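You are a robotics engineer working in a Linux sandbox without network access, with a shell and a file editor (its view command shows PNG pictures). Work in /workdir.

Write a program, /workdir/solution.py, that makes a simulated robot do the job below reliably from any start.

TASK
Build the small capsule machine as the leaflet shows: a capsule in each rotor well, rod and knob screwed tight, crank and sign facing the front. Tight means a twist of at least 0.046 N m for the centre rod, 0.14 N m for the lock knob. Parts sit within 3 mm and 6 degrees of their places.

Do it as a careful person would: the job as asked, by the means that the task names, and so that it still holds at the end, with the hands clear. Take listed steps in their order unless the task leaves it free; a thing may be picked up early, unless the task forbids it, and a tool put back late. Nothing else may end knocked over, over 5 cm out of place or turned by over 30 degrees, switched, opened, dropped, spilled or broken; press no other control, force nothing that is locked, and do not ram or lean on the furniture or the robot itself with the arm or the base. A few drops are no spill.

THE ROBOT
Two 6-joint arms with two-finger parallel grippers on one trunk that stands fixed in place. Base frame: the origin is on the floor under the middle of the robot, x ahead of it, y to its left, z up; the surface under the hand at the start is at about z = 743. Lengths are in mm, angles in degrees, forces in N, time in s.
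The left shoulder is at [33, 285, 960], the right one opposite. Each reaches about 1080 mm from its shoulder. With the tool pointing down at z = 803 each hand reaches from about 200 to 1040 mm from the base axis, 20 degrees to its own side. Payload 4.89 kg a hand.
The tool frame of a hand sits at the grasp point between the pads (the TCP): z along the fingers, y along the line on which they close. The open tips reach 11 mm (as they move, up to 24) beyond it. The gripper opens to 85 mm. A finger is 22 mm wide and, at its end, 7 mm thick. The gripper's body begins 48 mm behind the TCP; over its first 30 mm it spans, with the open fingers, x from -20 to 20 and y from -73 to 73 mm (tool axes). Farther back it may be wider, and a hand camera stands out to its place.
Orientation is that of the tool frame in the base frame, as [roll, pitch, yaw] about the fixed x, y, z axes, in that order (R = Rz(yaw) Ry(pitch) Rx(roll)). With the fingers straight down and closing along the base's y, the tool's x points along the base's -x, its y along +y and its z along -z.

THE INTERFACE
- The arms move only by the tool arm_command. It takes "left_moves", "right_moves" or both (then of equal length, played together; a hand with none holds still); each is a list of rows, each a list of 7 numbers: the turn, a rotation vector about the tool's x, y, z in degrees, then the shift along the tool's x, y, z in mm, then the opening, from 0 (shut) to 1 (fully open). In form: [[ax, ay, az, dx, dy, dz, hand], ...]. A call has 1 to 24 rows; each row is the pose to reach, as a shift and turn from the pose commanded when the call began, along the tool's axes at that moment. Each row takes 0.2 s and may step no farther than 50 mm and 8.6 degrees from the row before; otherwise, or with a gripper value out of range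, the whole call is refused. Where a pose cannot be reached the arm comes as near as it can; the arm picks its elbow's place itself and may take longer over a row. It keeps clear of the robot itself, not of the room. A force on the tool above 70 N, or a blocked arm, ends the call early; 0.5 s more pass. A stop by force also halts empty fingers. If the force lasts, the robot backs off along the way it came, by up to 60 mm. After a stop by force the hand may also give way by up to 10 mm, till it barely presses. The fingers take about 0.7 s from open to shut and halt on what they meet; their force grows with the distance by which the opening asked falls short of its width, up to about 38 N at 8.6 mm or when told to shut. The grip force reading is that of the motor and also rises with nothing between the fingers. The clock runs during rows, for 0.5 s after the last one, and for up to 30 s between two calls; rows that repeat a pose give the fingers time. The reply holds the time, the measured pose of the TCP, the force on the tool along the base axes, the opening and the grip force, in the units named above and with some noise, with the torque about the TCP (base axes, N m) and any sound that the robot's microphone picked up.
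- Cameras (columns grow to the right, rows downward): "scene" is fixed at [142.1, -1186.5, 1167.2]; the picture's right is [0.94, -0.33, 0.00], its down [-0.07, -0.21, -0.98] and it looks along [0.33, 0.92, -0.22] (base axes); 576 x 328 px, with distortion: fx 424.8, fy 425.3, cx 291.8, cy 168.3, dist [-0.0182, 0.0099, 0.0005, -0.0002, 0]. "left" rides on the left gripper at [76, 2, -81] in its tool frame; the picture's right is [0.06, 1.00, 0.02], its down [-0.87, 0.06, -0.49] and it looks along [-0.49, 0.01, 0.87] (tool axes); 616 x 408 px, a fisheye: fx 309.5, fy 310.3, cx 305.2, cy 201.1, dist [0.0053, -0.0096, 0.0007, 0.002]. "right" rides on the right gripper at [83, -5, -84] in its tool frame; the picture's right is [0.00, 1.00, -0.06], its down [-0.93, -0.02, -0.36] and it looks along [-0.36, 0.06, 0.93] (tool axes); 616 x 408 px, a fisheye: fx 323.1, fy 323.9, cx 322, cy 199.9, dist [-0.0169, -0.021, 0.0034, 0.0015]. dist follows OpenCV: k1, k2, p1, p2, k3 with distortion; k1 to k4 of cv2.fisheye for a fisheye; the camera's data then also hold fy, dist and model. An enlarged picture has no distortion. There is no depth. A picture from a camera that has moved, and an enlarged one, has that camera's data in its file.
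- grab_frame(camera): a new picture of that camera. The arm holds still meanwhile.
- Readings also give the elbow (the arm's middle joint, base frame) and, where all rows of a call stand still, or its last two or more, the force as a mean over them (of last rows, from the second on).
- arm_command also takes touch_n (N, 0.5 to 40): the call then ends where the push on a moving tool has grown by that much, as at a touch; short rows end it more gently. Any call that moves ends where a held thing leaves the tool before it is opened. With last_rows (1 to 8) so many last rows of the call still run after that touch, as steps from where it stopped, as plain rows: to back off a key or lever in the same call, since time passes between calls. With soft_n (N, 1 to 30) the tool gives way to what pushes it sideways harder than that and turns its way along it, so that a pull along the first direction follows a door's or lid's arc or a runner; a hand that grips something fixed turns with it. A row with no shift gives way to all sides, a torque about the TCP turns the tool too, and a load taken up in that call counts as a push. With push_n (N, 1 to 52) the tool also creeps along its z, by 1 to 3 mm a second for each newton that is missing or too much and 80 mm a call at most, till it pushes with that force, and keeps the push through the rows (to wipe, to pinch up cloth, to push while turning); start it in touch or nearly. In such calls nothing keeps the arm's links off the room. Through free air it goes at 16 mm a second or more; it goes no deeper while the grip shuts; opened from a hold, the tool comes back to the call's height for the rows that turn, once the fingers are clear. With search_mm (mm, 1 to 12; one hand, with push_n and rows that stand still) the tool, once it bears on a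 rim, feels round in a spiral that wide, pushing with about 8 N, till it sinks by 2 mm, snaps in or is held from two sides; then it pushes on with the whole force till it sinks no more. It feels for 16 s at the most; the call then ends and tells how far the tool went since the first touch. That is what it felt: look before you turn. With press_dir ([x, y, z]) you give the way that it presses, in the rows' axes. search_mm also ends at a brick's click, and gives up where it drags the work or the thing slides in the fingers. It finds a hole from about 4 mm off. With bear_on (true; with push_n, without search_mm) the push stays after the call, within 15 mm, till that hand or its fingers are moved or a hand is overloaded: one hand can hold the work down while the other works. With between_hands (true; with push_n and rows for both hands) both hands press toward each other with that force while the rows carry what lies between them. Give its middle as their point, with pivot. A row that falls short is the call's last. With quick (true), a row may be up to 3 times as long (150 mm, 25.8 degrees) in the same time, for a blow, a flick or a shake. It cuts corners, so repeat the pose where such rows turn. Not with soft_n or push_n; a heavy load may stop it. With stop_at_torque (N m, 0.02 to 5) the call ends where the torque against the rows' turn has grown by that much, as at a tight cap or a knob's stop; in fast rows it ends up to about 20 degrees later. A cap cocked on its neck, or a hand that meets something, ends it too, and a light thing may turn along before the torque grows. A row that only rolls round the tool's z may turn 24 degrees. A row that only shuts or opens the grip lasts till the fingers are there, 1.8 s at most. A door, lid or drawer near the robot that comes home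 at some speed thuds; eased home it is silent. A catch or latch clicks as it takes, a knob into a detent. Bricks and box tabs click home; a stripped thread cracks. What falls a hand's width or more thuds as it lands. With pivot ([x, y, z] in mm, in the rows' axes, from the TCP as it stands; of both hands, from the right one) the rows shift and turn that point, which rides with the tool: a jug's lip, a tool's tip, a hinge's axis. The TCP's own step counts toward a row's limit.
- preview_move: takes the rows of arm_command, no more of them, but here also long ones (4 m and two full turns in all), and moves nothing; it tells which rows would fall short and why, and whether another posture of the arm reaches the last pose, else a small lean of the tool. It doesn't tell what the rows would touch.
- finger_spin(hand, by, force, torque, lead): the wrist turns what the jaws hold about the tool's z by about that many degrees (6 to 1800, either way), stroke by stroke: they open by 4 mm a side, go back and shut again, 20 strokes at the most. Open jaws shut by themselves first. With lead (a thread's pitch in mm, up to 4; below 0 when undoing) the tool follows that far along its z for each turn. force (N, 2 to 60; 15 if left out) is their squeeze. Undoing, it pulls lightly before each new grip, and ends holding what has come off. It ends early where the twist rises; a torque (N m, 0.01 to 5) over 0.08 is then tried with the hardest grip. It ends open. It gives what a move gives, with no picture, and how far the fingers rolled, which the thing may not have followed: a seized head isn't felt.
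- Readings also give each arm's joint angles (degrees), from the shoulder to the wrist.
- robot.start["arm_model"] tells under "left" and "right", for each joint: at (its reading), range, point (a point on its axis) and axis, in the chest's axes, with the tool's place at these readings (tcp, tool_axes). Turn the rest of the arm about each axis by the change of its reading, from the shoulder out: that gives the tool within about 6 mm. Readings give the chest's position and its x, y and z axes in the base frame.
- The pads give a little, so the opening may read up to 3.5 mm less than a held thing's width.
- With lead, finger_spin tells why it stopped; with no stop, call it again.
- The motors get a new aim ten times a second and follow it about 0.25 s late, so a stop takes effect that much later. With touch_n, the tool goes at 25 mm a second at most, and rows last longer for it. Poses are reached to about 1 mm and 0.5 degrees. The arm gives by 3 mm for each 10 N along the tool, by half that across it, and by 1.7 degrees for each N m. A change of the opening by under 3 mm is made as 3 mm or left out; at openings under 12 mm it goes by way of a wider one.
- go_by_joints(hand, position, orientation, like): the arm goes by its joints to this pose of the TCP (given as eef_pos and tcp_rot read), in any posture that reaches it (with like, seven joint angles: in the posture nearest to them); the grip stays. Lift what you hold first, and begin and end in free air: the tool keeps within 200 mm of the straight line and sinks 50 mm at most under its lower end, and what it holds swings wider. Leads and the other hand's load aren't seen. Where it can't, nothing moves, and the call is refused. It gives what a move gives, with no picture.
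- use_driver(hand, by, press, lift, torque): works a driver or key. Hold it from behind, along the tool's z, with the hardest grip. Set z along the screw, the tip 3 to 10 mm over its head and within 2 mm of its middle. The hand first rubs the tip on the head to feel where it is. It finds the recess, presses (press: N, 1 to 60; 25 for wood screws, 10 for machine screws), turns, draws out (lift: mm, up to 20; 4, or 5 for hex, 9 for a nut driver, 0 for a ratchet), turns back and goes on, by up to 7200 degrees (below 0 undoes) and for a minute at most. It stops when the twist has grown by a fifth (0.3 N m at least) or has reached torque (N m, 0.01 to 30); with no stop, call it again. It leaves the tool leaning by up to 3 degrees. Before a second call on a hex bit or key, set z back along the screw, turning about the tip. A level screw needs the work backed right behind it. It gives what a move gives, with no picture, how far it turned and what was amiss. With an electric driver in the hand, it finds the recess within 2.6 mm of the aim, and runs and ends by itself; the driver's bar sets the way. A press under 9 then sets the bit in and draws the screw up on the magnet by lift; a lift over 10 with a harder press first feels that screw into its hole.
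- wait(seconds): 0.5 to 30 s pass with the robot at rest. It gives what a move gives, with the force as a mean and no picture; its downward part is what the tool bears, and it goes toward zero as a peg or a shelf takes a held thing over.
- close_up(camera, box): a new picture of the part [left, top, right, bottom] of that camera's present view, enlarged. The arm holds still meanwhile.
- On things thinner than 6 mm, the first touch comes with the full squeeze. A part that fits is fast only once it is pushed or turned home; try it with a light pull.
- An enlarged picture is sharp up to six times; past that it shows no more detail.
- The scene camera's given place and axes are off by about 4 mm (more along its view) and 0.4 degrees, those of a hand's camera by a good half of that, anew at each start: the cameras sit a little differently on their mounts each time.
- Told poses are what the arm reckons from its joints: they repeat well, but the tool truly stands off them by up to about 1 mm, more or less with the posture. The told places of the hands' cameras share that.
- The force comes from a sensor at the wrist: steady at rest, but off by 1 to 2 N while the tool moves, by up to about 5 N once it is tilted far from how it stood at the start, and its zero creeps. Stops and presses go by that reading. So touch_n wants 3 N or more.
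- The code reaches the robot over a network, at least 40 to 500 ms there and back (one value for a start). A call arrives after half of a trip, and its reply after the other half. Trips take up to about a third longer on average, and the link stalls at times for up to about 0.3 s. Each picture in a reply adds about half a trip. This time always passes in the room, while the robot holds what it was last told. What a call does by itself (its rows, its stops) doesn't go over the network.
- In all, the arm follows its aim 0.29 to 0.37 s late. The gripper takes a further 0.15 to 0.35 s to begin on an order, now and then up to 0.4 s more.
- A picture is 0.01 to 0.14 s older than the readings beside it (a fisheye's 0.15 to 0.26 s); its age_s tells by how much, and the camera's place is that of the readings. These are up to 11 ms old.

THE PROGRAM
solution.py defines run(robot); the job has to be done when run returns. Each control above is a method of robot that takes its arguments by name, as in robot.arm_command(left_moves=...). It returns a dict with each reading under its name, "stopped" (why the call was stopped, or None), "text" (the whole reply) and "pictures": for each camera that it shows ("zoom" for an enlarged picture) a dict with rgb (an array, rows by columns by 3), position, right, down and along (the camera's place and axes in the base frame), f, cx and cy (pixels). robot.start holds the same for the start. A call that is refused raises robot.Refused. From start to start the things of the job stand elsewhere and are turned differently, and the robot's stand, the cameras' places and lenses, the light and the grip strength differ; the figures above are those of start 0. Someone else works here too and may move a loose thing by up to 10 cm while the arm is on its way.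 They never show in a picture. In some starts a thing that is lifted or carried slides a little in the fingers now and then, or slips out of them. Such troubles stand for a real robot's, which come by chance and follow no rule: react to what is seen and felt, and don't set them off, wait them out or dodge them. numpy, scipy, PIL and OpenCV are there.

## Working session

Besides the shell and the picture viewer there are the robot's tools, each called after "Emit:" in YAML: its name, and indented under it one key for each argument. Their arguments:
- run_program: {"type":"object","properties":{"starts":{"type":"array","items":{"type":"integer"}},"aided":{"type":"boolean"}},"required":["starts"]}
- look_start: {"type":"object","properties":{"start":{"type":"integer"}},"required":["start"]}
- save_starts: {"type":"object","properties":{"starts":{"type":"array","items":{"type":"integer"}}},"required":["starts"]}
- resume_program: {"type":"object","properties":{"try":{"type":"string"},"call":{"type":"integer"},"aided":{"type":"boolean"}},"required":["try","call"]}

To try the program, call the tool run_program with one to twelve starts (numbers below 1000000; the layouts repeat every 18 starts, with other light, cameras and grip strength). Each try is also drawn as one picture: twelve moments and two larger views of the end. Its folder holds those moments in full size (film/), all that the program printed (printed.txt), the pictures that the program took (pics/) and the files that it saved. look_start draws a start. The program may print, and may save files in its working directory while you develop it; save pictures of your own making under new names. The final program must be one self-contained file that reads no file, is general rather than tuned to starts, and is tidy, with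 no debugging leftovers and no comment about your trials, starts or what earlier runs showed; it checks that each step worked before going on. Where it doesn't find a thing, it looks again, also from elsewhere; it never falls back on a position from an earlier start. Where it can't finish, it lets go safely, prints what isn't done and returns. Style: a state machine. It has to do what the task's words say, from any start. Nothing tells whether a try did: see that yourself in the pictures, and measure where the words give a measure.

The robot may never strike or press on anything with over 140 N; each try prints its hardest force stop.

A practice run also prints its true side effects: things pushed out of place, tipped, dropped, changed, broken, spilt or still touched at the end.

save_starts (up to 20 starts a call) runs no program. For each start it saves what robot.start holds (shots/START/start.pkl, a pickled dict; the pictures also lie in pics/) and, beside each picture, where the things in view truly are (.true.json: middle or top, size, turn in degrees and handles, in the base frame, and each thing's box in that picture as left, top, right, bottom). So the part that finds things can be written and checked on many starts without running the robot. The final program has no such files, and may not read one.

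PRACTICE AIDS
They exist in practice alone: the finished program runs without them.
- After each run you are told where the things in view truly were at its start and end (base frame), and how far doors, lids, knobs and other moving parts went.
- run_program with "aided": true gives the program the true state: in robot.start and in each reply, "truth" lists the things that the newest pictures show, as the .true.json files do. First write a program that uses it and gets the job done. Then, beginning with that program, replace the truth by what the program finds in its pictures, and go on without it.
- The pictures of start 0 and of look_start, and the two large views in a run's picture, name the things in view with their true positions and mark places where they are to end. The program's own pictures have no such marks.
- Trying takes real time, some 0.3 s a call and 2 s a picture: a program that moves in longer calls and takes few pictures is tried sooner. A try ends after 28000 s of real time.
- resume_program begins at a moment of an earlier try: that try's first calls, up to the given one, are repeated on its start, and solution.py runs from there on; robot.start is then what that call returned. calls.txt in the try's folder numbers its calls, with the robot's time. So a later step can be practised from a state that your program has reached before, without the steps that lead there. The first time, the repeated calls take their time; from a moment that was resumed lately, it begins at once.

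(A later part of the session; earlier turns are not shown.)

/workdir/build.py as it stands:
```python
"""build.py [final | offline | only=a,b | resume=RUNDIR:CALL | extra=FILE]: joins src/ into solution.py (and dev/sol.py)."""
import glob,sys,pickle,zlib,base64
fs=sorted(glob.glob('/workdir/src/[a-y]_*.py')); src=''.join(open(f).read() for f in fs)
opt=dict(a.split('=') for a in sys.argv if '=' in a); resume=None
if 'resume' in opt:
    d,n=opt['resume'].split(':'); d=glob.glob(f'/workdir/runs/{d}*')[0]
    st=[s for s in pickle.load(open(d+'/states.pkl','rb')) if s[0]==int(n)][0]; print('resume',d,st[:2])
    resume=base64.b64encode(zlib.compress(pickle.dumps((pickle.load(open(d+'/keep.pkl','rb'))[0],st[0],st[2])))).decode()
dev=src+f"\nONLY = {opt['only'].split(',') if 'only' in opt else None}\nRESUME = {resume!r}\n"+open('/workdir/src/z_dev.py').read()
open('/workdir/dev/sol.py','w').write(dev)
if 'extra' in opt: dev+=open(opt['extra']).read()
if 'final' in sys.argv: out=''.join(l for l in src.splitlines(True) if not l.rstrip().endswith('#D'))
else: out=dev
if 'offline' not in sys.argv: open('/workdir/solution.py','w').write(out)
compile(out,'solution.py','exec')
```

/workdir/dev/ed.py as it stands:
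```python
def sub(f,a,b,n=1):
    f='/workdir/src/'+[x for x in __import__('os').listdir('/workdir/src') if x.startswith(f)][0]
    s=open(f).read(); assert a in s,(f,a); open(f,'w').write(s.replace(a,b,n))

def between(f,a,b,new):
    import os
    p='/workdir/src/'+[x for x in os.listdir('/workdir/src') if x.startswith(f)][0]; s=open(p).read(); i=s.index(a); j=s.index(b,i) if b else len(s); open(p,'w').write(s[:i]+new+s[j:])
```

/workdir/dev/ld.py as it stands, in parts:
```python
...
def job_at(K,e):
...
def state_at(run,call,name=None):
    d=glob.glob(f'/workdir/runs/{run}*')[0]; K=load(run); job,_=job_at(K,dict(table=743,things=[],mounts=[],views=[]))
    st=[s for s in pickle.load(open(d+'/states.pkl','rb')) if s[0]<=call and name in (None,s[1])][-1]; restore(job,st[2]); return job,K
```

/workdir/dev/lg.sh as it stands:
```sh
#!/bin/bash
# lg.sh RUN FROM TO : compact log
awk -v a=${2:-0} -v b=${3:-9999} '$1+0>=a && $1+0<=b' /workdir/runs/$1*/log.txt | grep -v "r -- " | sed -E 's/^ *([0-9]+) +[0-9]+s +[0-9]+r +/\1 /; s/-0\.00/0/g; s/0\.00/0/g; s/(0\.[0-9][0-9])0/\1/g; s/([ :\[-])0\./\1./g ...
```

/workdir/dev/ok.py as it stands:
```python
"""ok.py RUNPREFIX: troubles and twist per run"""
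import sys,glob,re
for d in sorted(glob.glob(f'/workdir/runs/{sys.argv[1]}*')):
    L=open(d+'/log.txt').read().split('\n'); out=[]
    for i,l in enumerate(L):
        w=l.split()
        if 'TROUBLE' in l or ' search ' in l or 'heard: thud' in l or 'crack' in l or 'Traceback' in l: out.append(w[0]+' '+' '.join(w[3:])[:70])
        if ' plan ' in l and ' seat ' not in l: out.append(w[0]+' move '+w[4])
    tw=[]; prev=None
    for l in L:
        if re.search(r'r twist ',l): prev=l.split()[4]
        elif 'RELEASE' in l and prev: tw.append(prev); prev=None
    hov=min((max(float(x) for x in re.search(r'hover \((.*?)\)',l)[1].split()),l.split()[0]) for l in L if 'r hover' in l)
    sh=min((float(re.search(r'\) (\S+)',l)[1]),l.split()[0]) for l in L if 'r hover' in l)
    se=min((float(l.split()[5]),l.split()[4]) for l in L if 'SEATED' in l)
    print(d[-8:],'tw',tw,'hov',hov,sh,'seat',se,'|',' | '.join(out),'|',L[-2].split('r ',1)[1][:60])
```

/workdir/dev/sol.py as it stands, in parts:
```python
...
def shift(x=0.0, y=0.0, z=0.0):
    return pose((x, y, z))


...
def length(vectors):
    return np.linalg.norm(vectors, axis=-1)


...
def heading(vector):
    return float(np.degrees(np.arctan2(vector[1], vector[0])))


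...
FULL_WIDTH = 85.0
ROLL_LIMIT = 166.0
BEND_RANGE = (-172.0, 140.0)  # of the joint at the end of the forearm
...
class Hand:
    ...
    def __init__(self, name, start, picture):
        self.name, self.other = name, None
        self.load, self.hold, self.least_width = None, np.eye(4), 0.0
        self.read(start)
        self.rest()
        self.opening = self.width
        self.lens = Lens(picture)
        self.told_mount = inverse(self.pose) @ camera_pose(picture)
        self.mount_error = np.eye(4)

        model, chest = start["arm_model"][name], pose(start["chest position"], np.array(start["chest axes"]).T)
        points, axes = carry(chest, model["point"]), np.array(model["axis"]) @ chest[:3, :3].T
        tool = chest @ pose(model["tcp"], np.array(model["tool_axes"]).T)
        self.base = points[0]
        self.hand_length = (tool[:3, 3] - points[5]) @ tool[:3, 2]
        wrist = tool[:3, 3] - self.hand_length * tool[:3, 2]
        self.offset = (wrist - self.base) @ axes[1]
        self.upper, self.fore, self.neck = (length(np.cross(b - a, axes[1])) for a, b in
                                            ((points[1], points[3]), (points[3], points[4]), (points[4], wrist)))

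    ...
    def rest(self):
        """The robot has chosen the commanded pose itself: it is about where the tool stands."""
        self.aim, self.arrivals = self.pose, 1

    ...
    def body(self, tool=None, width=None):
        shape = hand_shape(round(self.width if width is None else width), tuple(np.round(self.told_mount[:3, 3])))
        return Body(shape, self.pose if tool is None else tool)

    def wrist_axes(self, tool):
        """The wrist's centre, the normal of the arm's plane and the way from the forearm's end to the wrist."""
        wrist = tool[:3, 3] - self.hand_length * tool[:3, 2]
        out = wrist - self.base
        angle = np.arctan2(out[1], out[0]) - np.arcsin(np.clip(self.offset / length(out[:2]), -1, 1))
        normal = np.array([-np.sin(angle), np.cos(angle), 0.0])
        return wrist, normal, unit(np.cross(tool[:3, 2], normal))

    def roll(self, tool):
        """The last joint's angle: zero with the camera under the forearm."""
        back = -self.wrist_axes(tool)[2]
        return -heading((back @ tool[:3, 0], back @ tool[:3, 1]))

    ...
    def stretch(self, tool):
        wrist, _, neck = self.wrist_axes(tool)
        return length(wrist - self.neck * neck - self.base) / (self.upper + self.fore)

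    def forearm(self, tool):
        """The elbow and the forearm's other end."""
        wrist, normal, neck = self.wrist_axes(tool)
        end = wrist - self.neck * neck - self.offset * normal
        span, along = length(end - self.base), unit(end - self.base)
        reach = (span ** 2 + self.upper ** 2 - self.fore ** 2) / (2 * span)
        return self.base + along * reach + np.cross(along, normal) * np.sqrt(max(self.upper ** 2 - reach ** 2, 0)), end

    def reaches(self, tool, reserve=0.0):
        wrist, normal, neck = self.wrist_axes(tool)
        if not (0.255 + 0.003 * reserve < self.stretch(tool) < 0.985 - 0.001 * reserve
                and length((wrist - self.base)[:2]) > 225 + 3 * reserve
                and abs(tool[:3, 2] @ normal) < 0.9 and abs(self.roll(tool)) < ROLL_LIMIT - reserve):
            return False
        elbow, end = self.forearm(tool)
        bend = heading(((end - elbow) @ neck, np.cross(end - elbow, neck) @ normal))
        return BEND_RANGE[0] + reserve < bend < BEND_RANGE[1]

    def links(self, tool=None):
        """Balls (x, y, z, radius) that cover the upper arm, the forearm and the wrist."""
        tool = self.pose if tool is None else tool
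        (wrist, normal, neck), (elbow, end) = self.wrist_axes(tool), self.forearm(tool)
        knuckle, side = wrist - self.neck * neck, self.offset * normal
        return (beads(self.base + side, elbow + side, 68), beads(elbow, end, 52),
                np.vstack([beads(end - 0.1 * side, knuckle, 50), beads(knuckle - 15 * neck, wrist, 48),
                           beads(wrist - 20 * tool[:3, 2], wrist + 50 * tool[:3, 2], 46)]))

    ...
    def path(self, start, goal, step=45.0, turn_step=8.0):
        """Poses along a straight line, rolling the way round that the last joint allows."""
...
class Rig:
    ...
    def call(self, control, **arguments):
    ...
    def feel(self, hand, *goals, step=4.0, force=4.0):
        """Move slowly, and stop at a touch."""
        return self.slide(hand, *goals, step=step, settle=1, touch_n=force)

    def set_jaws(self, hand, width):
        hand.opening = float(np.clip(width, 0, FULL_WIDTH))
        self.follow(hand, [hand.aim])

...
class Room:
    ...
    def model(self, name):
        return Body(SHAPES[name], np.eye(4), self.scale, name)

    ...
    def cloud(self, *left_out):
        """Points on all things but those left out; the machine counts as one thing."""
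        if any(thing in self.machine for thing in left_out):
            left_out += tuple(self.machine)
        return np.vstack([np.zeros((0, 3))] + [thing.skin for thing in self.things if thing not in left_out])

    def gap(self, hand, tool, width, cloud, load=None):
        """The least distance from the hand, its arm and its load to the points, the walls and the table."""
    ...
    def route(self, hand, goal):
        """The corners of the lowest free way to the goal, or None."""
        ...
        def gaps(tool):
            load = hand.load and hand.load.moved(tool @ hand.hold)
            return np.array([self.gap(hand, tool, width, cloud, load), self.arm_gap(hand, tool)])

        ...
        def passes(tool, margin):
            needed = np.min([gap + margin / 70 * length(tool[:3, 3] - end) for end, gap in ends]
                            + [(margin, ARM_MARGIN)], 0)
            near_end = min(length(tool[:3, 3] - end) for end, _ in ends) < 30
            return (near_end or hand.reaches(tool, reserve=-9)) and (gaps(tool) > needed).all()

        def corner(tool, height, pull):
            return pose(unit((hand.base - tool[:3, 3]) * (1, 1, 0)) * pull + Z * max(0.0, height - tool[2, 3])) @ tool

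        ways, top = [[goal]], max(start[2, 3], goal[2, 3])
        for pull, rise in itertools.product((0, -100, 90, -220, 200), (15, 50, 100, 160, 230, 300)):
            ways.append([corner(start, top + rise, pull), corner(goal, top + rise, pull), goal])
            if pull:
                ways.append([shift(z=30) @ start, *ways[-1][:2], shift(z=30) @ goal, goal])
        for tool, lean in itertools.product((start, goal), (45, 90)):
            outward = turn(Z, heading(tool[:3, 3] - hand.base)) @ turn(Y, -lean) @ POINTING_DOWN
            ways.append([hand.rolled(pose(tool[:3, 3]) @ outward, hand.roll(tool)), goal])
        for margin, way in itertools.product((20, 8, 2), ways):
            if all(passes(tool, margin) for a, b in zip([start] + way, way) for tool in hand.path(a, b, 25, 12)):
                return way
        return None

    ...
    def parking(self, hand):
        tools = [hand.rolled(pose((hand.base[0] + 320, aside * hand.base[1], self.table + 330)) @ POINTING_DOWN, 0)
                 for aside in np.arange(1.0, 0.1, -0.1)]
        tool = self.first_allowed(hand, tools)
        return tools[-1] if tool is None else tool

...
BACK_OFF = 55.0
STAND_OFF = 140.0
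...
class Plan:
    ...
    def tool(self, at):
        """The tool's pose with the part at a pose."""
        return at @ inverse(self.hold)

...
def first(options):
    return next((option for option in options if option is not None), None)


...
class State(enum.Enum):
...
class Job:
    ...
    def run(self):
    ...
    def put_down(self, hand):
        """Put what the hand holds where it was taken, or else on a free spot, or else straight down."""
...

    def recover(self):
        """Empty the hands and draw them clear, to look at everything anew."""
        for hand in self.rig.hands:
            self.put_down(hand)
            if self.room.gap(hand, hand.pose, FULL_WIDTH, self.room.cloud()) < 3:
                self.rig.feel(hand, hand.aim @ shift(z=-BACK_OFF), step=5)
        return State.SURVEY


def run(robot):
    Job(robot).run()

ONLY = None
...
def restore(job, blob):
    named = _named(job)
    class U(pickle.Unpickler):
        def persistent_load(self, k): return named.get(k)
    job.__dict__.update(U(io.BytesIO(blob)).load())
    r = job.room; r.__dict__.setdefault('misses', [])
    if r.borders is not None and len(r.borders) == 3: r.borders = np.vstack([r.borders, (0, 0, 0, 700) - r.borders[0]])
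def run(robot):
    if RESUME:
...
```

View /workdir/runs/032_start112/film.png

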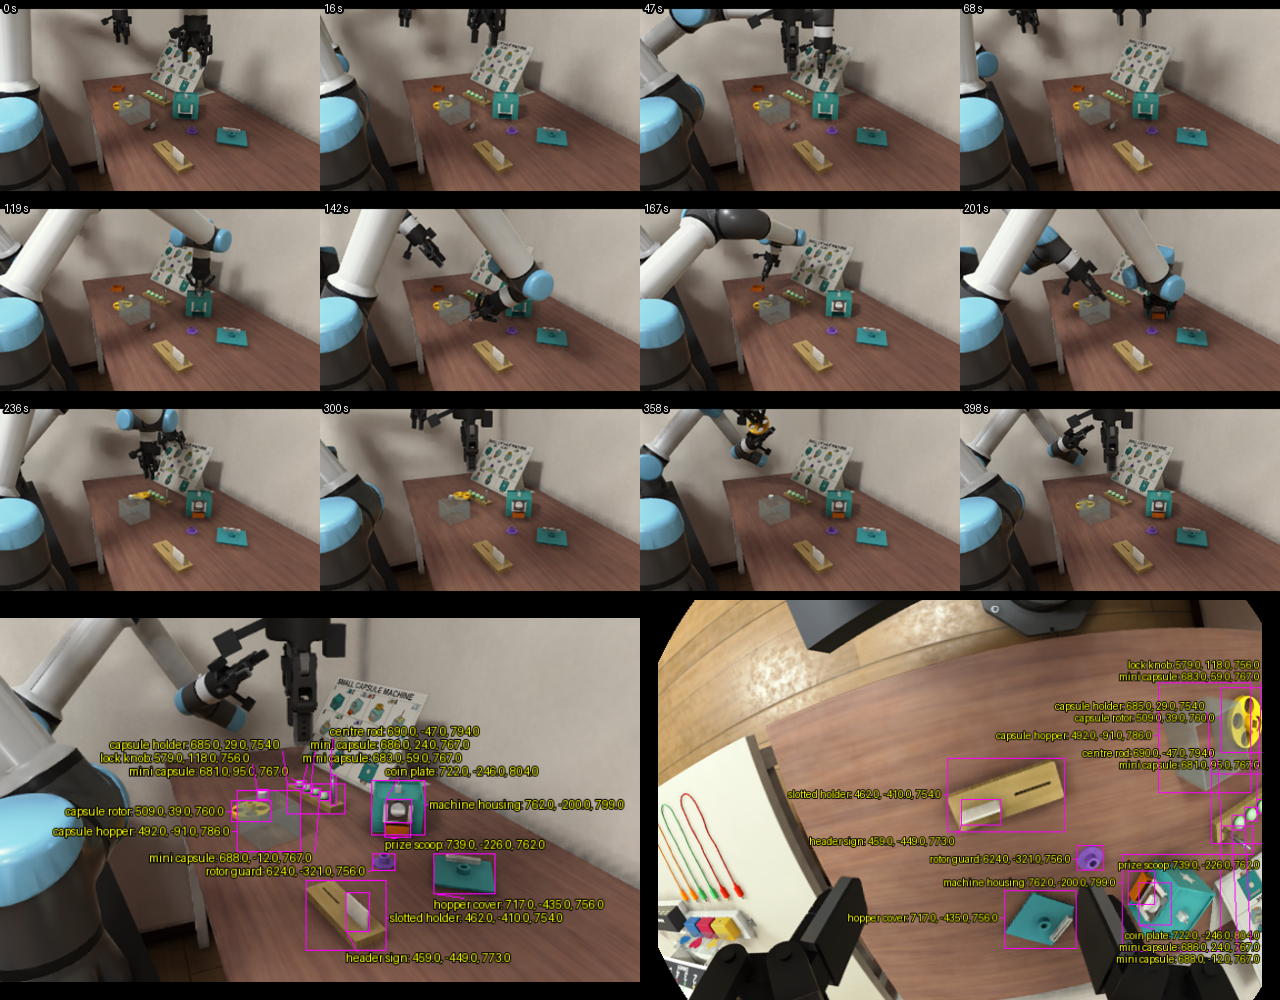

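```bash
cd /workdir && python3 build.py >/dev/null; cd dev && export OMP_NUM_THREADS=1 && cat > t35.py <<'E'
from ld import *
job,K=state_at('032_start112',138,'GRIP')
m=K[0]['start']['arm_model']['left']; print(m['at'],m['range'])
m=K[0]['start']['arm_model']['right']; print(m['at'],m['range'])
def bend(h,tool):
    wrist,normal,neck=h.wrist_axes(tool); elbow,end=h.forearm(tool)
    return heading(((end-elbow)@neck,np.cross(end-elbow,neck)@normal))
j0,_=job_at(K,dict(table=743,things=[],mounts=[],views=[]))
print([bend(h,h.pose) for h in j0.rig.hands])
h=job.rig.hands[0]; print(bend(h,h.pose)); h.pose=h.aim=h.aim@shift(z=-STAND_OFF); h.load=None
way=job.room.route(h,job.room.parking(h))
for a,b in zip([h.aim]+way,way):
    print([ (round(bend(h,t)),round(t[:3,2]@h.wrist_axes(t)[1],2)) for t in h.path(a,b,40)])
job,K=state_at('032_start112',160,'RECOVER'); h=job.rig.hands[0]; print(bend(h,h.pose),h.pose)
E
python3 t35.py
```

```text
[10.17, 9.84, 0.0, 95.53, 105.37, 89.98, 10.2] [[-170.0, 170.0], [-95.0, 112.0], [0.0, 0.0], [2.0, 164.0], [-66.0, 273.0], [-170.0, 170.0], [-175.0, 175.0]]
[-3.45, 9.3, 0.0, 97.15, 106.38, 89.96, -3.43] [[-170.0, 170.0], [-95.0, 112.0], [0.0, 0.0], [2.0, 164.0], [-66.0, 273.0], [-170.0, 170.0], [-175.0, 175.0]]
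[-15.343206212102558, -16.31369182435449]
129.70512074156719
[(123, np.float64(-0.64)), (124, np.float64(-0.67)), (125, np.float64(-0.7)), (127, np.float64(-0.73)), (129, np.float64(-0.75)), (131, np.float64(-0.77)), (134, np.float64(-0.79)), (138, np.float64(-0.81)), (142, np.float64(-0.82)), (146, np.float64(-0.83)), (151, np.float64(-0.84)), (156, np.float64(-0.84)), (161, np.float64(-0.83)), (166, np.float64(-0.82)), (171, np.float64(-0.8)), (176, np.float64(-0.77)), (-180, np.float64(-0.74)), (-175, np.float64(-0.7)), (-171, np.float64(-0.64)), (-167, np.float64(-0.58)), (-162, np.float64(-0.51)), (-158, np.float64(-0.44)), (-153, np.float64(-0.35))]
[(-145, np.float64(-0.4)), (-134, np.float64(-0.45)), (-122, np.float64(-0.49)), (-108, np.float64(-0.52)), (-92, np.float64(-0.53)), (-77, np.float64(-0.54)), (-62, np.float64(-0.52)), (-49, np.float64(-0.49)), (-38, np.float64(-0.45)), (-29, np.float64(-0.39)), (-21, np.float64(-0.33)), (-15, np.float64(-0.25)), (-10, np.float64(-0.17)), (-6, np.float64(-0.09)), (-2, np.float64(-0.0))]
156.44830637814619 [[   0.57    0.75    0.33  575.9 ]
 [  -0.19    0.51   -0.84  102.9 ]
 [  -0.8     0.41    0.43 1090.5 ]
 [   0.      0.      0.      1.  ]]
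```

```bash
cd /workdir/dev && export OMP_NUM_THREADS=1 && python3 - <<'E'
from ed import *
between('c_','    def reaches(self, tool, reserve=0.0):','    def links(','''    def bends(self, tool, reserve=0.0):
        """Whether the joint at the end of the forearm is within its range."""
        (_, normal, neck), (elbow, end) = self.wrist_axes(tool), self.forearm(tool)
        bend = heading(((end - elbow) @ neck, np.cross(end - elbow, neck) @ normal))
        return BEND_RANGE[0] + reserve < bend < BEND_RANGE[1]

    def reaches(self, tool, reserve=0.0):
        wrist, normal, _ = self.wrist_axes(tool)
        return (0.255 + 0.003 * reserve < self.stretch(tool) < 0.985 - 0.001 * reserve
                and length((wrist - self.base)[:2]) > 225 + 3 * reserve and abs(tool[:3, 2] @ normal) < 0.9
                and abs(self.roll(tool)) < ROLL_LIMIT - reserve and self.bends(tool, reserve))

''')
sub('f_','return (near_end or hand.reaches(tool, reserve=-9)) and (gaps(tool) > needed).all()','return (hand.bends if near_end else hand.reaches)(tool, reserve=-9) and (gaps(tool) > needed).all()')
sub('f_','itertools.product((start, goal), (45, 90))','itertools.product((start, goal), (45, 90, 0))')
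E
cd .. && python3 build.py >/dev/null; cd dev; python3 t35.py 2>&1 | sed 's/np.float64//g'
```

```text
[10.17, 9.84, 0.0, 95.53, 105.37, 89.98, 10.2] [[-170.0, 170.0], [-95.0, 112.0], [0.0, 0.0], [2.0, 164.0], [-66.0, 273.0], [-170.0, 170.0], [-175.0, 175.0]]
[-3.45, 9.3, 0.0, 97.15, 106.38, 89.96, -3.43] [[-170.0, 170.0], [-95.0, 112.0], [0.0, 0.0], [2.0, 164.0], [-66.0, 273.0], [-170.0, 170.0], [-175.0, 175.0]]
[-15.343206212102558, -16.31369182435449]
129.70512074156719
[(119, (-0.64)), (115, (-0.67)), (110, (-0.69)), (105, (-0.71)), (99, (-0.73)), (93, (-0.74)), (86, (-0.75)), (80, (-0.75)), (73, (-0.74)), (66, (-0.73)), (59, (-0.72)), (52, (-0.7)), (46, (-0.68)), (40, (-0.65)), (35, (-0.62)), (29, (-0.58)), (24, (-0.53)), (20, (-0.49)), (16, (-0.43)), (12, (-0.37)), (8, (-0.3)), (5, (-0.23)), (1, (-0.16)), (-2, (-0.08)), (-5, (-0.0))]
[(-6, (-0.0)), (-7, (-0.0)), (-8, (-0.0)), (-8, (-0.0)), (-8, (-0.0)), (-7, (-0.0)), (-6, (-0.0)), (-5, (-0.0)), (-4, (-0.0)), (-2, (-0.0))]
156.44830637814619 [[   0.57    0.75    0.33  575.9 ]
 [  -0.19    0.51   -0.84  102.9 ]
 [  -0.8     0.41    0.43 1090.5 ]
 [   0.      0.      0.      1.  ]]
```

```bash
cd /workdir/dev && export OMP_NUM_THREADS=1 && python3 - <<'E'
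from ed import *
sub('c_','''        self.base = points[0]
''','''        self.base, self.first_joints = points[0], list(model["at"])
''')
sub('c_','''    def set_jaws(self, hand, width):''','''    def swing(self, hand, goal):
        """Go by the joints, into a posture like the one that the arm had at first."""
        angles = Rotation.from_matrix(goal[:3, :3]).as_euler("xyz", degrees=True)
        self.call("go_by_joints", hand=hand.name, position=goal[:3, 3].tolist(), orientation=angles.tolist(),
                  like=hand.first_joints)
        hand.rest()

    def set_jaws(self, hand, width):''')
between('g_','    def recover(self):','\n\ndef run(robot)','''    def recover(self):
        """Empty the hands and draw them clear, to look at everything anew."""
        room = self.room
        for hand in self.rig.hands:
            self.put_down(hand)
            if room.gap(hand, hand.pose, FULL_WIDTH, room.cloud()) < 3:
                self.rig.feel(hand, hand.aim @ shift(z=-BACK_OFF), step=5)
        for hand in self.rig.hands:
            if hand.body().bottom > room.table + 200 and not room.route(hand, room.parking(hand)):
                self.rig.swing(hand, room.parking(hand))
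        return State.SURVEY
''')
sub('z_',"    r = job.room; r.__dict__.setdefault('misses', [])\n","    r = job.room; r.__dict__.setdefault('misses', [])\n    for h in r.hands: h.__dict__.setdefault('first_joints', [10, 10, 0, 95, 105, 90, 10])\n")
E
cd .. && python3 build.py resume=032_start112:156
```

```text
resume /workdir/runs/032_start112 (156, 'RECOVER')
```

Emit:
resume_program:
  try: "032_start112"
  call: 156
  aided: true

```text
start 112: the program ran to its end; ended at 1271 s after 281 calls; force stops 0; side effects: none; picture: runs/033_start112/film.png
truly, at the start (base frame, mm): machine housing middle [701.0, -184.0, 799.0], turned -41.0 degrees; prize scoop middle [569.0, 272.0, 757.0], turned -128.0 degrees; coin plate middle [509.0, -207.0, 755.0], turned 27.0 degrees; capsule rotor middle [499.0, 46.0, 760.0], turned -101.0 degrees; mini capsule middle [675.0, 96.0, 767.0], turned 110.0 degrees; mini capsule middle [678.0, 60.0, 767.0], turned -62.0 degrees; mini capsule middle [681.0, 25.0, 767.0], turned -28.0 degrees; mini capsule middle [684.0, -11.0, 767.0], turned -73.0 degrees; rotor guard middle [624.0, -321.0, 756.0], turned 135.0 degrees; capsule hopper middle [492.0, -91.0, 786.0], turned -87.0 degrees; hopper cover middle [717.0, -435.0, 756.0], turned -48.0 degrees; header sign middle [459.0, -449.0, 773.0], turned 86.0 degrees; centre rod middle [687.0, -46.0, 794.0], turned -86.0 degrees; lock knob middle [580.0, 117.0, 756.0], turned -97.0 degrees; slotted holder middle [462.0, -410.0, 754.0], turned -94.0 degrees; capsule holder middle [680.0, 30.0, 754.0], turned -85.0 degrees
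truly, at the end (base frame, mm): machine housing middle [762.0, -199.0, 799.0], turned -41.0 degrees; prize scoop middle [738.0, -226.0, 762.0], turned 139.0 degrees; coin plate middle [722.0, -245.0, 804.0], turned -41.0 degrees; capsule rotor middle [764.0, -196.0, 840.0], turned -41.0 degrees; mini capsule middle [746.0, -218.0, 839.0], turned 89.0 degrees; mini capsule middle [743.0, -177.0, 839.0], turned -114.0 degrees; mini capsule middle [784.0, -174.0, 839.0], turned -46.0 degrees; mini capsule middle [786.0, -215.0, 839.0], turned -120.0 degrees; rotor guard middle [765.0, -196.0, 863.0], turned 148.0 degrees; capsule hopper middle [764.0, -196.0, 865.0], turned -131.0 degrees; hopper cover middle [764.0, -196.0, 910.0], turned -41.0 degrees; header sign middle [790.0, -167.0, 932.0], turned -41.0 degrees; centre rod middle [764.0, -196.0, 887.0], turned 71.0 degrees; lock knob middle [764.0, -196.0, 930.0], turned 159.0 degrees; slotted holder middle [462.0, -410.0, 754.0], turned -94.0 degrees
The machine is built.
```

```bash
cd /workdir && dev/lg.sh 033_start112 0 200 170 | head -12; grep -n go_by runs/033_start112/calls.txt; python3 dev/ok.py 033; python3 build.py resume=028_start112:123 only=rotor; cp -r src /tmp/src_v033
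```

```text
174 housing .587 ([764.28 -198.03 746.16] -40.7 .938)
174 find cover ((0.57 0 1) (0.23 0 1))
174 find guard ((0.53 0 1) (0.24 129 0) (0.12 129 0) (0.07 0 0))
174 find capsule holder ((0.57 0 0) (0.45 0 0))
174 find sign holder ((0.55 0 1) (0.44 0 1))
174 find capsule ((0.56 0 7) (0.53 0 7) (0.50 0 7) (0.49 0 8) (0.09 0 8) (0.08 0 8) (0.06 0 8))
174 find knob ((0.47 0 0) (0.18 90 0) (0.17 0 0) (0.14 90 0))
174 find hopper ((0.40 0 2) (0.22 90 1) (0.19 90 0) (0.12 0 0))
174 find sign ((0.26 0 5) (00 0 5))
174 find rod ((0.32 0 4) (0.04 0 4))
180 find rotor ((0.67 0 -1) (0.22 0 0) (0.15 0 1) (0.03 8 11))
180 things leaflet:889,139,134/-90 cover:717,-436,11/-48 guard:624,-322,11/112 capsule_holder:686,28,8/-86 sign_holder:462,-410,8/-94 capsule:686,22,21/-64 capsule:688,-1
157:157 388.5 s go_by_joints
start112 tw ['0.150', '0.310'] hov (0.403, '204') (0.676, '413') seat (0.701, 'knob') |  | end; left to do: () cpu 89.3
resume /workdir/runs/028_start112 (123, 'PLAN')
```

Emit:
resume_program:
  try: "028_start112"
  call: 123
  aided: true

```text
start 112: the program ran to its end; ended at 595 s after 111 calls; force stops 0; side effects: none; picture: runs/034_start112/film.png
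truly, at the start (base frame, mm): machine housing middle [701.0, -184.0, 799.0], turned -41.0 degrees; prize scoop middle [569.0, 272.0, 757.0], turned -128.0 degrees; coin plate middle [509.0, -207.0, 755.0], turned 27.0 degrees; capsule rotor middle [499.0, 46.0, 760.0], turned -101.0 degrees; mini capsule middle [675.0, 96.0, 767.0], turned 110.0 degrees; mini capsule middle [678.0, 60.0, 767.0], turned -62.0 degrees; mini capsule middle [681.0, 25.0, 767.0], turned -28.0 degrees; mini capsule middle [684.0, -11.0, 767.0], turned -73.0 degrees; rotor guard middle [624.0, -321.0, 756.0], turned 135.0 degrees; capsule hopper middle [492.0, -91.0, 786.0], turned -87.0 degrees; hopper cover middle [717.0, -435.0, 756.0], turned -48.0 degrees; header sign middle [459.0, -449.0, 773.0], turned 86.0 degrees; centre rod middle [687.0, -46.0, 794.0], turned -86.0 degrees; lock knob middle [580.0, 117.0, 756.0], turned -97.0 degrees; slotted holder middle [462.0, -410.0, 754.0], turned -94.0 degrees; capsule holder middle [680.0, 30.0, 754.0], turned -85.0 degrees
truly, at the end (base frame, mm): machine housing middle [762.0, -200.0, 799.0], turned -41.0 degrees; prize scoop middle [739.0, -226.0, 762.0], turned 139.0 degrees; coin plate middle [722.0, -246.0, 804.0], turned -41.0 degrees; capsule rotor middle [765.0, -197.0, 840.0], turned -41.0 degrees; mini capsule middle [681.0, 95.0, 767.0], turned 109.0 degrees; mini capsule middle [683.0, 59.0, 767.0], turned -63.0 degrees; mini capsule middle [686.0, 24.0, 767.0], turned -25.0 degrees; mini capsule middle [688.0, -12.0, 767.0], turned -74.0 degrees; rotor guard middle [624.0, -321.0, 756.0], turned 135.0 degrees; capsule hopper middle [492.0, -91.0, 786.0], turned -87.0 degrees; hopper cover middle [717.0, -435.0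, 756.0], turned -48.0 degrees; header sign middle [459.0, -449.0, 773.0], turned 86.0 degrees; centre rod middle [690.0, -47.0, 794.0], turned -87.0 degrees; lock knob middle [579.0, 118.0, 756.0], turned -96.0 degrees; slotted holder middle [462.0, -410.0, 754.0], turned -94.0 degrees
GRIP: no free way for the left hand
INSPECT: the scoop is not on its seat
Not seen: scoop
Not seen: scoop
The machine is built.
```

```bash
cd /workdir && dev/lg.sh 034_start112 0 999 170 | grep -v " find " | cut -c1-150; ls runs/034_start112/*.jpg
```

```text
123 plan rotor left over 00 18.0 [0 0 0]
128 hover (0.645 .222) .984 [-.42 .07 .65 0 0 -.02]
131 grip 7.6 8.0 [.56 -.13 .09] [.50 -.90 0]
138 in hand .573 [.85 .65 -1.46 .07 -.02 -1.04]
138 offered [-.14 .01 -.32 0 0 0]
141 grip 24.4 24.4 [-.28 -.06 .35] [2.10 -2.00 0]
143 TROUBLE no free way for the left hand
148 > arm_command (stopped in row 13 (right hand): touch)
167 housing .553 ([763.25 -197.94 746.50] 49.3 .938)
173 things leaflet:889,139,134/-90 cover:716,-437,12/-48 guard:623,-322,11/173 capsule_holder:685,28,7/-86 sign_holder:461,-410,7/86 capsule:680,93,20
173 plan rotor right seat 00 42.4 [0 0 0]
178 hover (0.643 .176) .959 [-1.08 -.43 .76 0 0 .04]
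181 grip 24.4 24.4 [.13 .04 -.44] [.40 -.60 .80]
186 machine (0.809 .885) [.88 .32 -.03 -.02] [-.76 .21 .37]
186 in hand .591 [-.24 -.30 .39 -.16 -.21 .03]
189 machine (0.954 .879) [-.23 -.44 -.03 .02] [-.39 .10 .64]
189 in hand .615 [.29 -.14 .13 .09 .01 -.01]
190 insert .455 [-.10 .28 .46] [.10 -.40 .50]
194 machine (0.82 .827) [.45 .06 -.20 -.03] [-.33 .05 .13]
194 SEATED rotor 1.036 .647 [.01 .27 -.02 .05 -.02 .11]
197 machine (0.828) [-.41 .11 .39 .20] [0 0 0]
197 SEATED scoop .285 .062 [.17 -.22 .52 0 0 0]
197 TROUBLE the scoop is not on its seat
213 housing .675 ([763.78 -198.06 746.74] -40.7 .938)
213 things leaflet:889,139,134/-90 cover:716,-436,11/-48 guard:623,-322,10/112 capsule_holder:685,28,8/-86 sign_holder:461,-410,8/-94 capsule:680,93,2
229 housing .65 ([763.61 -197.96 746.28] -40.8 .938)
229 things leaflet:889,139,134/-90 cover:716,-437,11/-48 guard:623,-322,11/172 capsule_holder:685,28,7/94 sign_holder:461,-410,8/-94 capsule:680,94,20
232 machine (0.863) [-1.25 .36 .51 .12] [0 0 0]
232 SEATED scoop .943 .53 [1.59 .46 -2.11 0 0 0]
234 end; left to do: () cpu 108.3
runs/034_start112/o128_hover_rotor.jpg
runs/034_start112/o138_over_rotor.jpg
runs/034_start112/o178_hover_rotor.jpg
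runs/034_start112/o186_work_rotor.jpg
runs/034_start112/o189_work_rotor.jpg
runs/034_start112/o194_check_rotor.jpg
runs/034_start112/o197_check_scoop.jpg
runs/034_start112/o232_check_scoop.jpg
runs/034_start112/survey173.jpg
runs/034_start112/survey213.jpg
runs/034_start112/survey229.jpg
```

```bash
cd /workdir && cat src/e_find.py
```

```text
# ---------------------------------------------------------------- finding things on the table

CELL = 2.5
LAYER = 4.0
TABLE_WIDTH, TABLE_DEPTH = 1290, 700
SKY = 1e5 * Z
CHANCE = 0.2  # the merit that a shape may get where there is no such thing
SCATTER = 150.0  # how far a part that falls is likely to get


def likeness(view, colour):
    """How much each pixel looks like a colour."""
    strength, hue = cv2.cartToPolar(view.tint[..., 0], view.tint[..., 1], angleInDegrees=True)
    return (np.clip(3 - 2 * np.abs(wrap(hue - colour.hue)) / colour.leeway, 0, 1)
            * np.clip(1 + np.minimum(strength - colour.least, colour.most - strength) / 8, 0, 1))


class Chart:
    """Several views laid onto level planes over a part of the table."""

    def __init__(self, views, table, low, high):
        self.views, self.table, self.layers = views, table, {}
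        ticks = [np.arange(a, b, CELL, dtype=np.float32) for a, b in zip(low[:2], high[:2])]
        self.cells = np.stack(np.meshgrid(*ticks, [table], indexing="ij"), -1)[:, :, 0]

    def laid(self, view, image, height):
        """The image on the plane at a height, and how much each cell of it counts."""
        knots = self.cells[::4, ::4] + height * Z
        pixels, trust = (cv2.warpAffine(np.float32(values), 4 * np.eye(2, 3), self.cells.shape[1::-1],
                                        borderMode=cv2.BORDER_REPLICATE)
                         for values in (view.pixels(knots), unit(view.eye - knots)[..., 2] ** 6))
        return (cv2.remap(image, pixels, None, cv2.INTER_LINEAR, borderMode=cv2.BORDER_REPLICATE),
                cv2.remap(view.clear, pixels, None, cv2.INTER_NEAREST) * trust)

    def mean(self, laid):
        return sum(image * weight for image, weight in laid) / (0.05 + sum(weight for _, weight in laid))

    def layer(self, index):
        """The edges at one height, as the cosine and the sine of twice their normal's angle."""
        if index not in self.layers:
            laid = []
            for view in self.views:
                image, weight = self.laid(view, view.smooth, index * LAYER)
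                yy, xx, xy = slope_products(image)
                laid.append((np.array([xx - yy, 2 * xy]) / (xx + yy + 25 + 4 * view.noise ** 2), weight))
            self.layers[index] = [cv2.GaussianBlur(half, (0, 0), 0.6) for half in self.mean(laid)]
        return self.layers[index]

    def colour(self, body):
        height, size = 1.3 * body.middle[2] - 0.3 * body.bottom - self.table, int(body.radius / CELL) + 1
        laid = [self.laid(view, likeness(view, COLOURS[body.name]), height) for view in self.views]
        return cv2.blur(self.mean(laid), (size, size))

    def peaks(self, group, allowed, count):
        """The motions over the table that bring a group of bodies to its likeliest places."""
        centre, points, tangents = group[0].middle * (1, 1, 0) + self.table * Z, [], []
        for body in group:
            rows = body.shape.edges(body.local(SKY))
            world, along = body.world(rows[:, :3]), rows[:, 3:] @ body.pose[:3, :3].T
            hidden = [other.hides(world, SKY) for other in group] + [np.abs(along[:, 2]) > 0.95]
            hidden += [world[:, 2] > self.table + 30] * (body.name == "leaflet")
            points.append(world[~np.any(hidden, 0)] - centre)
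            tangents.append(along[~np.any(hidden, 0)])
        rows = thinned(np.c_[np.vstack(points), np.vstack(tangents)], 120)
        reach = length(rows[:, :2]).max()
        pad, (height, width) = int(reach / CELL) + 2, allowed.shape
        levels = np.rint(rows[:, 2] / LAYER).astype(int)
        layers = {level: [np.pad(half, pad) for half in self.layer(level)] for level in set(levels)}
        top, top_angle = np.zeros((2, height, width), np.float32)
        for angle in np.arange(0, 360, np.degrees(1.6 * CELL / reach)):
            score, turned = np.zeros((height, width), np.float32), carry(turn(Z, angle), rows.reshape(-1, 2, 3))
            for (point, tangent), level in zip(turned, levels):
                i, j = pad + np.rint(point[:2] / CELL).astype(int)
                normal = 2 * np.radians(heading(tangent) + 90)
                for half, factor in zip(layers[level], (np.cos(normal), np.sin(normal))):
                    cv2.scaleAdd(half[i:i + height, j:j + width], factor / len(rows), score, score)
            top_angle[score > top], top = angle, np.maximum(top, score)
        top = top * allowed * (0.15 + self.colour(group[0]) if group[0].name in COLOURS else 1)
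        motions = []
        while len(motions) < count and top.max() > 0:
            cell = np.unravel_index(top.argmax(), top.shape)
            motions.append(pose(self.cells[cell]) @ turn(Z, top_angle[cell]) @ pose(-centre))
            top[length(self.cells - self.cells[cell]) < 20] = 0
        return motions


def table_borders(views, table):
    """The edges of the table, where the wood ends: rows of an outward normal and a distance."""
    chart = Chart(views, table, (330, -1200), (1400, 1200))
    steps, wood = [], []
    for view in views:
        tint, weight = chart.laid(view, view.tint, 0)
        seen = cv2.erode(weight, np.ones((7, 7)))[::2, ::2] > 0.003
        typical = np.median(tint[(weight > 0.3) & (length(tint) > 15) & (tint[..., 0] > 0)], 0)
        share = cv2.GaussianBlur(np.clip(tint @ typical / (typical @ typical), 0, 1), (0, 0), 1)
        steps.append((-np.dstack(np.gradient(share))[::2, ::2], seen[..., None]))
        wood.append((length(tint[::2, ::2] - typical) < 0.35 * length(typical), seen))
    steps, wood, cells = chart.mean(steps), chart.mean(wood), chart.cells[::2, ::2]

    def border(angle):
        """How much like the table's edge each line across a direction is, in steps of 5 mm from the base."""
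        normal = turn(Z, angle)[:3, 0]
        bins = np.rint(np.maximum(cells @ normal, 0) / 5).astype(int).ravel()
        step = np.convolve(np.bincount(bins, (steps @ normal[:2]).ravel(), 400), (1, 2, 2, 2, 1), "same")
        beyond = np.roll(np.cumsum(np.bincount(bins, wood.ravel(), 400)[::-1])[::-1], -3)
        return np.where(np.arange(400) > 60, step - beyond / 15, -np.inf)

    def outline(angle):
        far, left, right = (border(angle + side) for side in (0, 90, -90))
        span = TABLE_WIDTH // 5
        sides = left[:span] + right[span:0:-1]
        ahead, aside = 5 * far.argmax(), 5 * sides.argmax()
        normals = [turn(Z, angle + side)[:3, 0] for side in (0, 90, -90, 180)]
        return far.max() + sides.max(), np.c_[normals, (ahead, aside, TABLE_WIDTH - aside, TABLE_DEPTH - ahead)]

    return best(map(outline, range(-40, 41)))[1]


def resting(body, tilt, table):
    """The body lying on the table with a tilt about its x."""
    body = body.moved(turn(X, tilt))
    return body.moved(shift(z=table - body.bottom) @ body.pose)


def colour_share(views, patches, screens=()):
    """The share of the visible points of the patches (points, colour) that show their colour."""
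    samples = [lookup(likeness(view, colour), view.pixels(points[view.shows(points, screens)]))
               for view in views for points, colour in patches]
    return float(np.concatenate([[0.3] * 3, *samples]).mean())


def merit(views, group, screens):
    """How well edges and colours bear out a group of bodies: about 0.5 where it truly is."""
    body, screens = group[0], [*group, *screens]
    result = max(edge_support(views, member, np.zeros((1, 3)), 1.5, screens)[0] for member in group)
    if body.name in COLOURS:
        result *= min(1.0, 0.3 + 1.5 * colour_share(views, [(thinned(body.skin, 400), COLOURS[body.name])], screens))
    marks = [replace(body, shape=mark) for mark in TELLTALES.get(body.name, ()) if body.pose[2, 2] < 0.7]
    result *= 0.6 + min((edge_support(views, mark, np.zeros((1, 3)), 1.0, screens)[0] for mark in marks
                         if any(len(view.edges(mark, screens)) >= 12 for view in views)), default=0.4)
    patches = [(member.world(patch.skin(4)), colour) for member in group
               for patch, colour in PATCHES.get(member.name, ())]
    return result * (0.5 + 0.7 * colour_share(views, patches, screens) if patches else 1)


def flips(body, any_face):
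    """The motions that lay a resting body on any other face, or only on one on which it looks much the same."""
    pairs = TILTS.get(body.name, ())
    for tilts in [sum(pairs, ())] if any_face else pairs:
        for now, then in itertools.permutations(tilts, 2):
            if abs(wrap(body.tilt - now)) < 10:
                flip = about(body.middle, turn(Z, 180) @ turn(body.pose[:3, 0], then - now))
                yield shift(z=body.bottom - body.moved(flip @ body.pose).bottom) @ flip


def overlap(body, things):
    skin = body.skin
    return -min(thing.distance(skin, 5) for thing in things)


def propped(body, things):
    """A copy of the body, tipped just enough to lie on the things that are in its way, if that can be done."""
    in_holder = body.name in HOLDERS and body.pose[2, 2] > 0.7
    for angle, axis in () if in_holder else itertools.product(range(0, 50, 3), ring(16)):
        tipped = body.moved(about(body.middle, turn(axis, angle)) @ body.pose)
        tipped.pose = shift(z=body.bottom - tipped.bottom) @ tipped.pose
        if overlap(tipped, things) < 1.5:
            return tipped
    return replace(body)


def leans(body):
    """Whether the body lies otherwise than it would on a level top."""
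    return all(body.pose[2, :3] @ turn(X, tilt)[2, :3] < 0.999 for tilt in sum(TILTS.get(body.name, ()), (0,)))


def settle(views, group, screens, reach, tolerance, spread=(0.5, 0, 0, 20), turns=None, flip_odds=0.8, any_face=False,
           fallen=False):
    """Copies of a resting group with their merits: fitted as it lies and in its look-alike poses.

    Of two faces, one is rated down if it has fewer edges to show, or if far fewer of them are found.
    A part that has fallen may lean on another thing.
    """
    body, faces, shares = group[0], [], {}
    centre = body.world((body.shape.solids[0].low + body.shape.solids[0].high) / 2)
    centre[2] = body.bottom
    nudges = turns_about(Z, np.arange(-2, 3) * np.degrees(1.5 * tolerance / body.radius))
    others = [screen for screen in screens if screen not in group]

    def laid_on(copies, leeway, guesses):
        freedom = Freedom(dict.fromkeys(copies, pose(centre)), (reach, reach, *leeway))
        shares[copies[0]] = search(views, copies, freedom, guesses, grid(reach, tolerance / 1.3), others, tolerance, 2)
        return merit(views, copies, others), copies[0]

    def fitted(motion):
        level = laid_on([member.moved(motion @ member.pose) for member in group], spread, nudges)
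        if fallen and overlap(level[1], others) > -3:
            tips = [guess for axis in ring(8) for guess in turns_about(axis, [8])]
            tipped = laid_on([propped(level[1], others)], (2, 7, 7, 20), nudges + tips)
            return best([level, tipped]) if leans(tipped[1]) else level
        return level

    for flip in (np.eye(4), *flips(body, any_face)):
        tipped = abs(body.pose[2, 2]) > 0.99 > abs((flip @ body.pose)[2, 2])
        angles = range(0, 360, 20) if tipped else turns or LOOK_ALIKE.get(body.name, (0,))
        rated = [fitted(about(centre, turn(Z, angle)) @ flip) for angle in angles]
        faces.append((1 + sum(len(view.edges(best(rated)[1], others)) for view in views), rated))
    most, surest = max(count for count, _ in faces), 0.01 + max(shares[best(rated)[1]] for _, rated in faces)
    return [((flip_odds if face else 1) * min(rating, CHANCE + (rating - CHANCE) * count / most)
             * min(1.0, 0.25 + shares[candidate] / surest), candidate)
            for face, (count, rated) in enumerate(faces) for rating, candidate in rated]


def best(rated):
    return max(rated, key=lambda entry: entry[0], default=(0.0, None))


class Finder:
    """Finds the things on the table in a set of views."""

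    def __init__(self, views, room):
        self.views, self.room = views, room
        far, left, right, near = room.borders[:, :3] * room.borders[:, 3:]
        corners = [end + side for end in (far, near) for side in (left, right)]
        self.chart = Chart(views, room.table, np.min(corners, 0) - 50 * X, np.max(corners, 0))

    def footprint(self, thing):
        local = thing.local(self.chart.cells + (thing.middle[2] - self.room.table) * Z)
        return ((local > thing.shape.low) & (local < thing.shape.high)).all(-1)

    def free_cells(self):
        cells = self.chart.cells
        allowed = (cells @ self.room.borders[:, :3].T < self.room.borders[:, 3] - (0, 0, 15, 5)).all(-1)
        for thing in self.room.things:
            if thing.name == "leaflet":
                local = thing.local(cells)
                allowed &= (np.abs(local[..., 0]) > thing.shape.high[0]) | (local[..., 1] < 0)
            else:
                allowed &= ~self.footprint(thing)
        return allowed

    def views_of(self, body):
        views = [view for view in self.views if view.shows(thinned(body.skin, 30), self.room.things).mean() > 0.4]
        return sorted(views, key=lambda view: view.grain(body.middle))[:4]

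    def rate(self, group, *settings, fallen=False):
        return best(settle(self.views_of(group[0]), group, self.room.things, *(settings or (5.0, 2.0)), fallen=fallen))

    def within(self, cells, group, count, *settings, fallen=False):
        return [self.rate([body.moved(motion @ body.pose) for body in group], *settings, fallen=fallen)
                for motion in self.chart.peaks(group, cells, count)]

    def own_merit(self, rating, body):
        """The rating, lowered to what the edges bear out that no known thing accounts for."""
        screens = self.room.things + [replace(thing, shape=Wireframe(thing.shape)) for thing in self.room.things]
        return min(rating, merit(self.views_of(body), [body], screens))

    def lying(self, model, cells, height, count, fallen):
        """Where the model may lie on a level top, with the ratings."""
        return [(self.own_merit(rating, body) * (0.85 if rank or leans(body) else 1), body)
                for rank, tilts in enumerate(TILTS.get(model.name, [(0,)]))
                for rating, body in self.within(cells, [resting(model, tilts[0], height)], count, fallen=fallen)]

    def add(self, name, count, lost_at=None, seats=()):
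        """Add up to so many things of a kind to the room; one that was lost may also lie on another or on a seat."""
        room, (holder, places), lost = self.room, HOLDERS.get(name, ("", ())), lost_at is not None
        model, wanted = room.model(name), len(room.named(name)) + count
        slots = [thing.pose @ pose(np.array(place) * thing.scale) for thing in room.named(holder) for place in places]
        rated = [self.rate([model.moved(slot)], 3.0, 2.0, fallen=lost) for slot in (*slots, *seats)]
        rated = [(self.own_merit(rating, body) if name == "sign" else rating, body) for rating, body in rated]
        likely = [body for _, body in rated]

        def promise(entry):
            rating, body = entry
            misses = sum(miss.name == name and length(miss.middle - body.middle) < 20
                         and abs(miss.pose[2, 2] - body.pose[2, 2]) < 0.3 for miss in room.misses)
            expected = length((body.middle - lost_at)[:2]) < SCATTER if lost else body in likely
            return rating * 0.6 ** misses * (1.25 if expected else 1)

        def accept(least):
            for rating, body in sorted(rated, key=promise, reverse=True):
                known = room.named(name)
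                if rating > least and len(known) < wanted and all(length(body.middle - k.middle) > 20 for k in known):
                    room.things.append(body)
            return len(room.named(name)) == wanted

        least = 0.17 if name in ("rod", "sign") else 0.25
        if lost:
            near = length((self.chart.cells - lost_at)[..., :2]) < SCATTER
            rated += self.lying(model, self.free_cells() & near, room.table, 3, True)
            rated += self.lying(model, self.free_cells() & ~near, room.table, count + 1, True)
            for thing in [thing for thing in room.things if thing.name in TOPS]:
                rated += self.lying(model, self.footprint(thing), thing.world(TOPS[thing.name] * Z)[2], 1, True)
        elif not accept(least):
            rated += self.lying(model, self.free_cells(), room.table, count + 1, False)
        accept(least)
        log('find', name, sorted((round(m, 2), round(b.tilt), round(b.bottom - room.table)) for m, b in rated)[::-1][:count + 3])  #D

    def leaflet(self):
        model, rated = resting(Body(SHAPES["leaflet"], np.eye(4), 1.0, "leaflet"), -25, self.room.table), []
        for motion in self.chart.peaks([model], self.free_cells(), 12):
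            body = model.moved(motion @ model.pose)
            if body.pose[0, 1] < 0:
                body.pose = about(body.pose[:3, 3], turn(Z, 180)) @ body.pose
            if colour_share(self.views, [(thinned(body.skin, 400), TEAL)]) > 0.01:
                freedom = Freedom({body: pose(body.pose[:3, 3])}, (30, 30, 3, 0, 0, 5, 0.1))
                guesses = [np.r_[np.zeros(6), growth] for growth in np.arange(-0.1, 0.07, 0.02)]
                offsets = np.outer(np.arange(-40, 41, 4), body.pose[:3, 0])
                search(self.views, [body], freedom, guesses, offsets, tolerance=6.0, tries=1)
                rated.append((merit(self.views, [body], ()), body))
        return best(rated)
```

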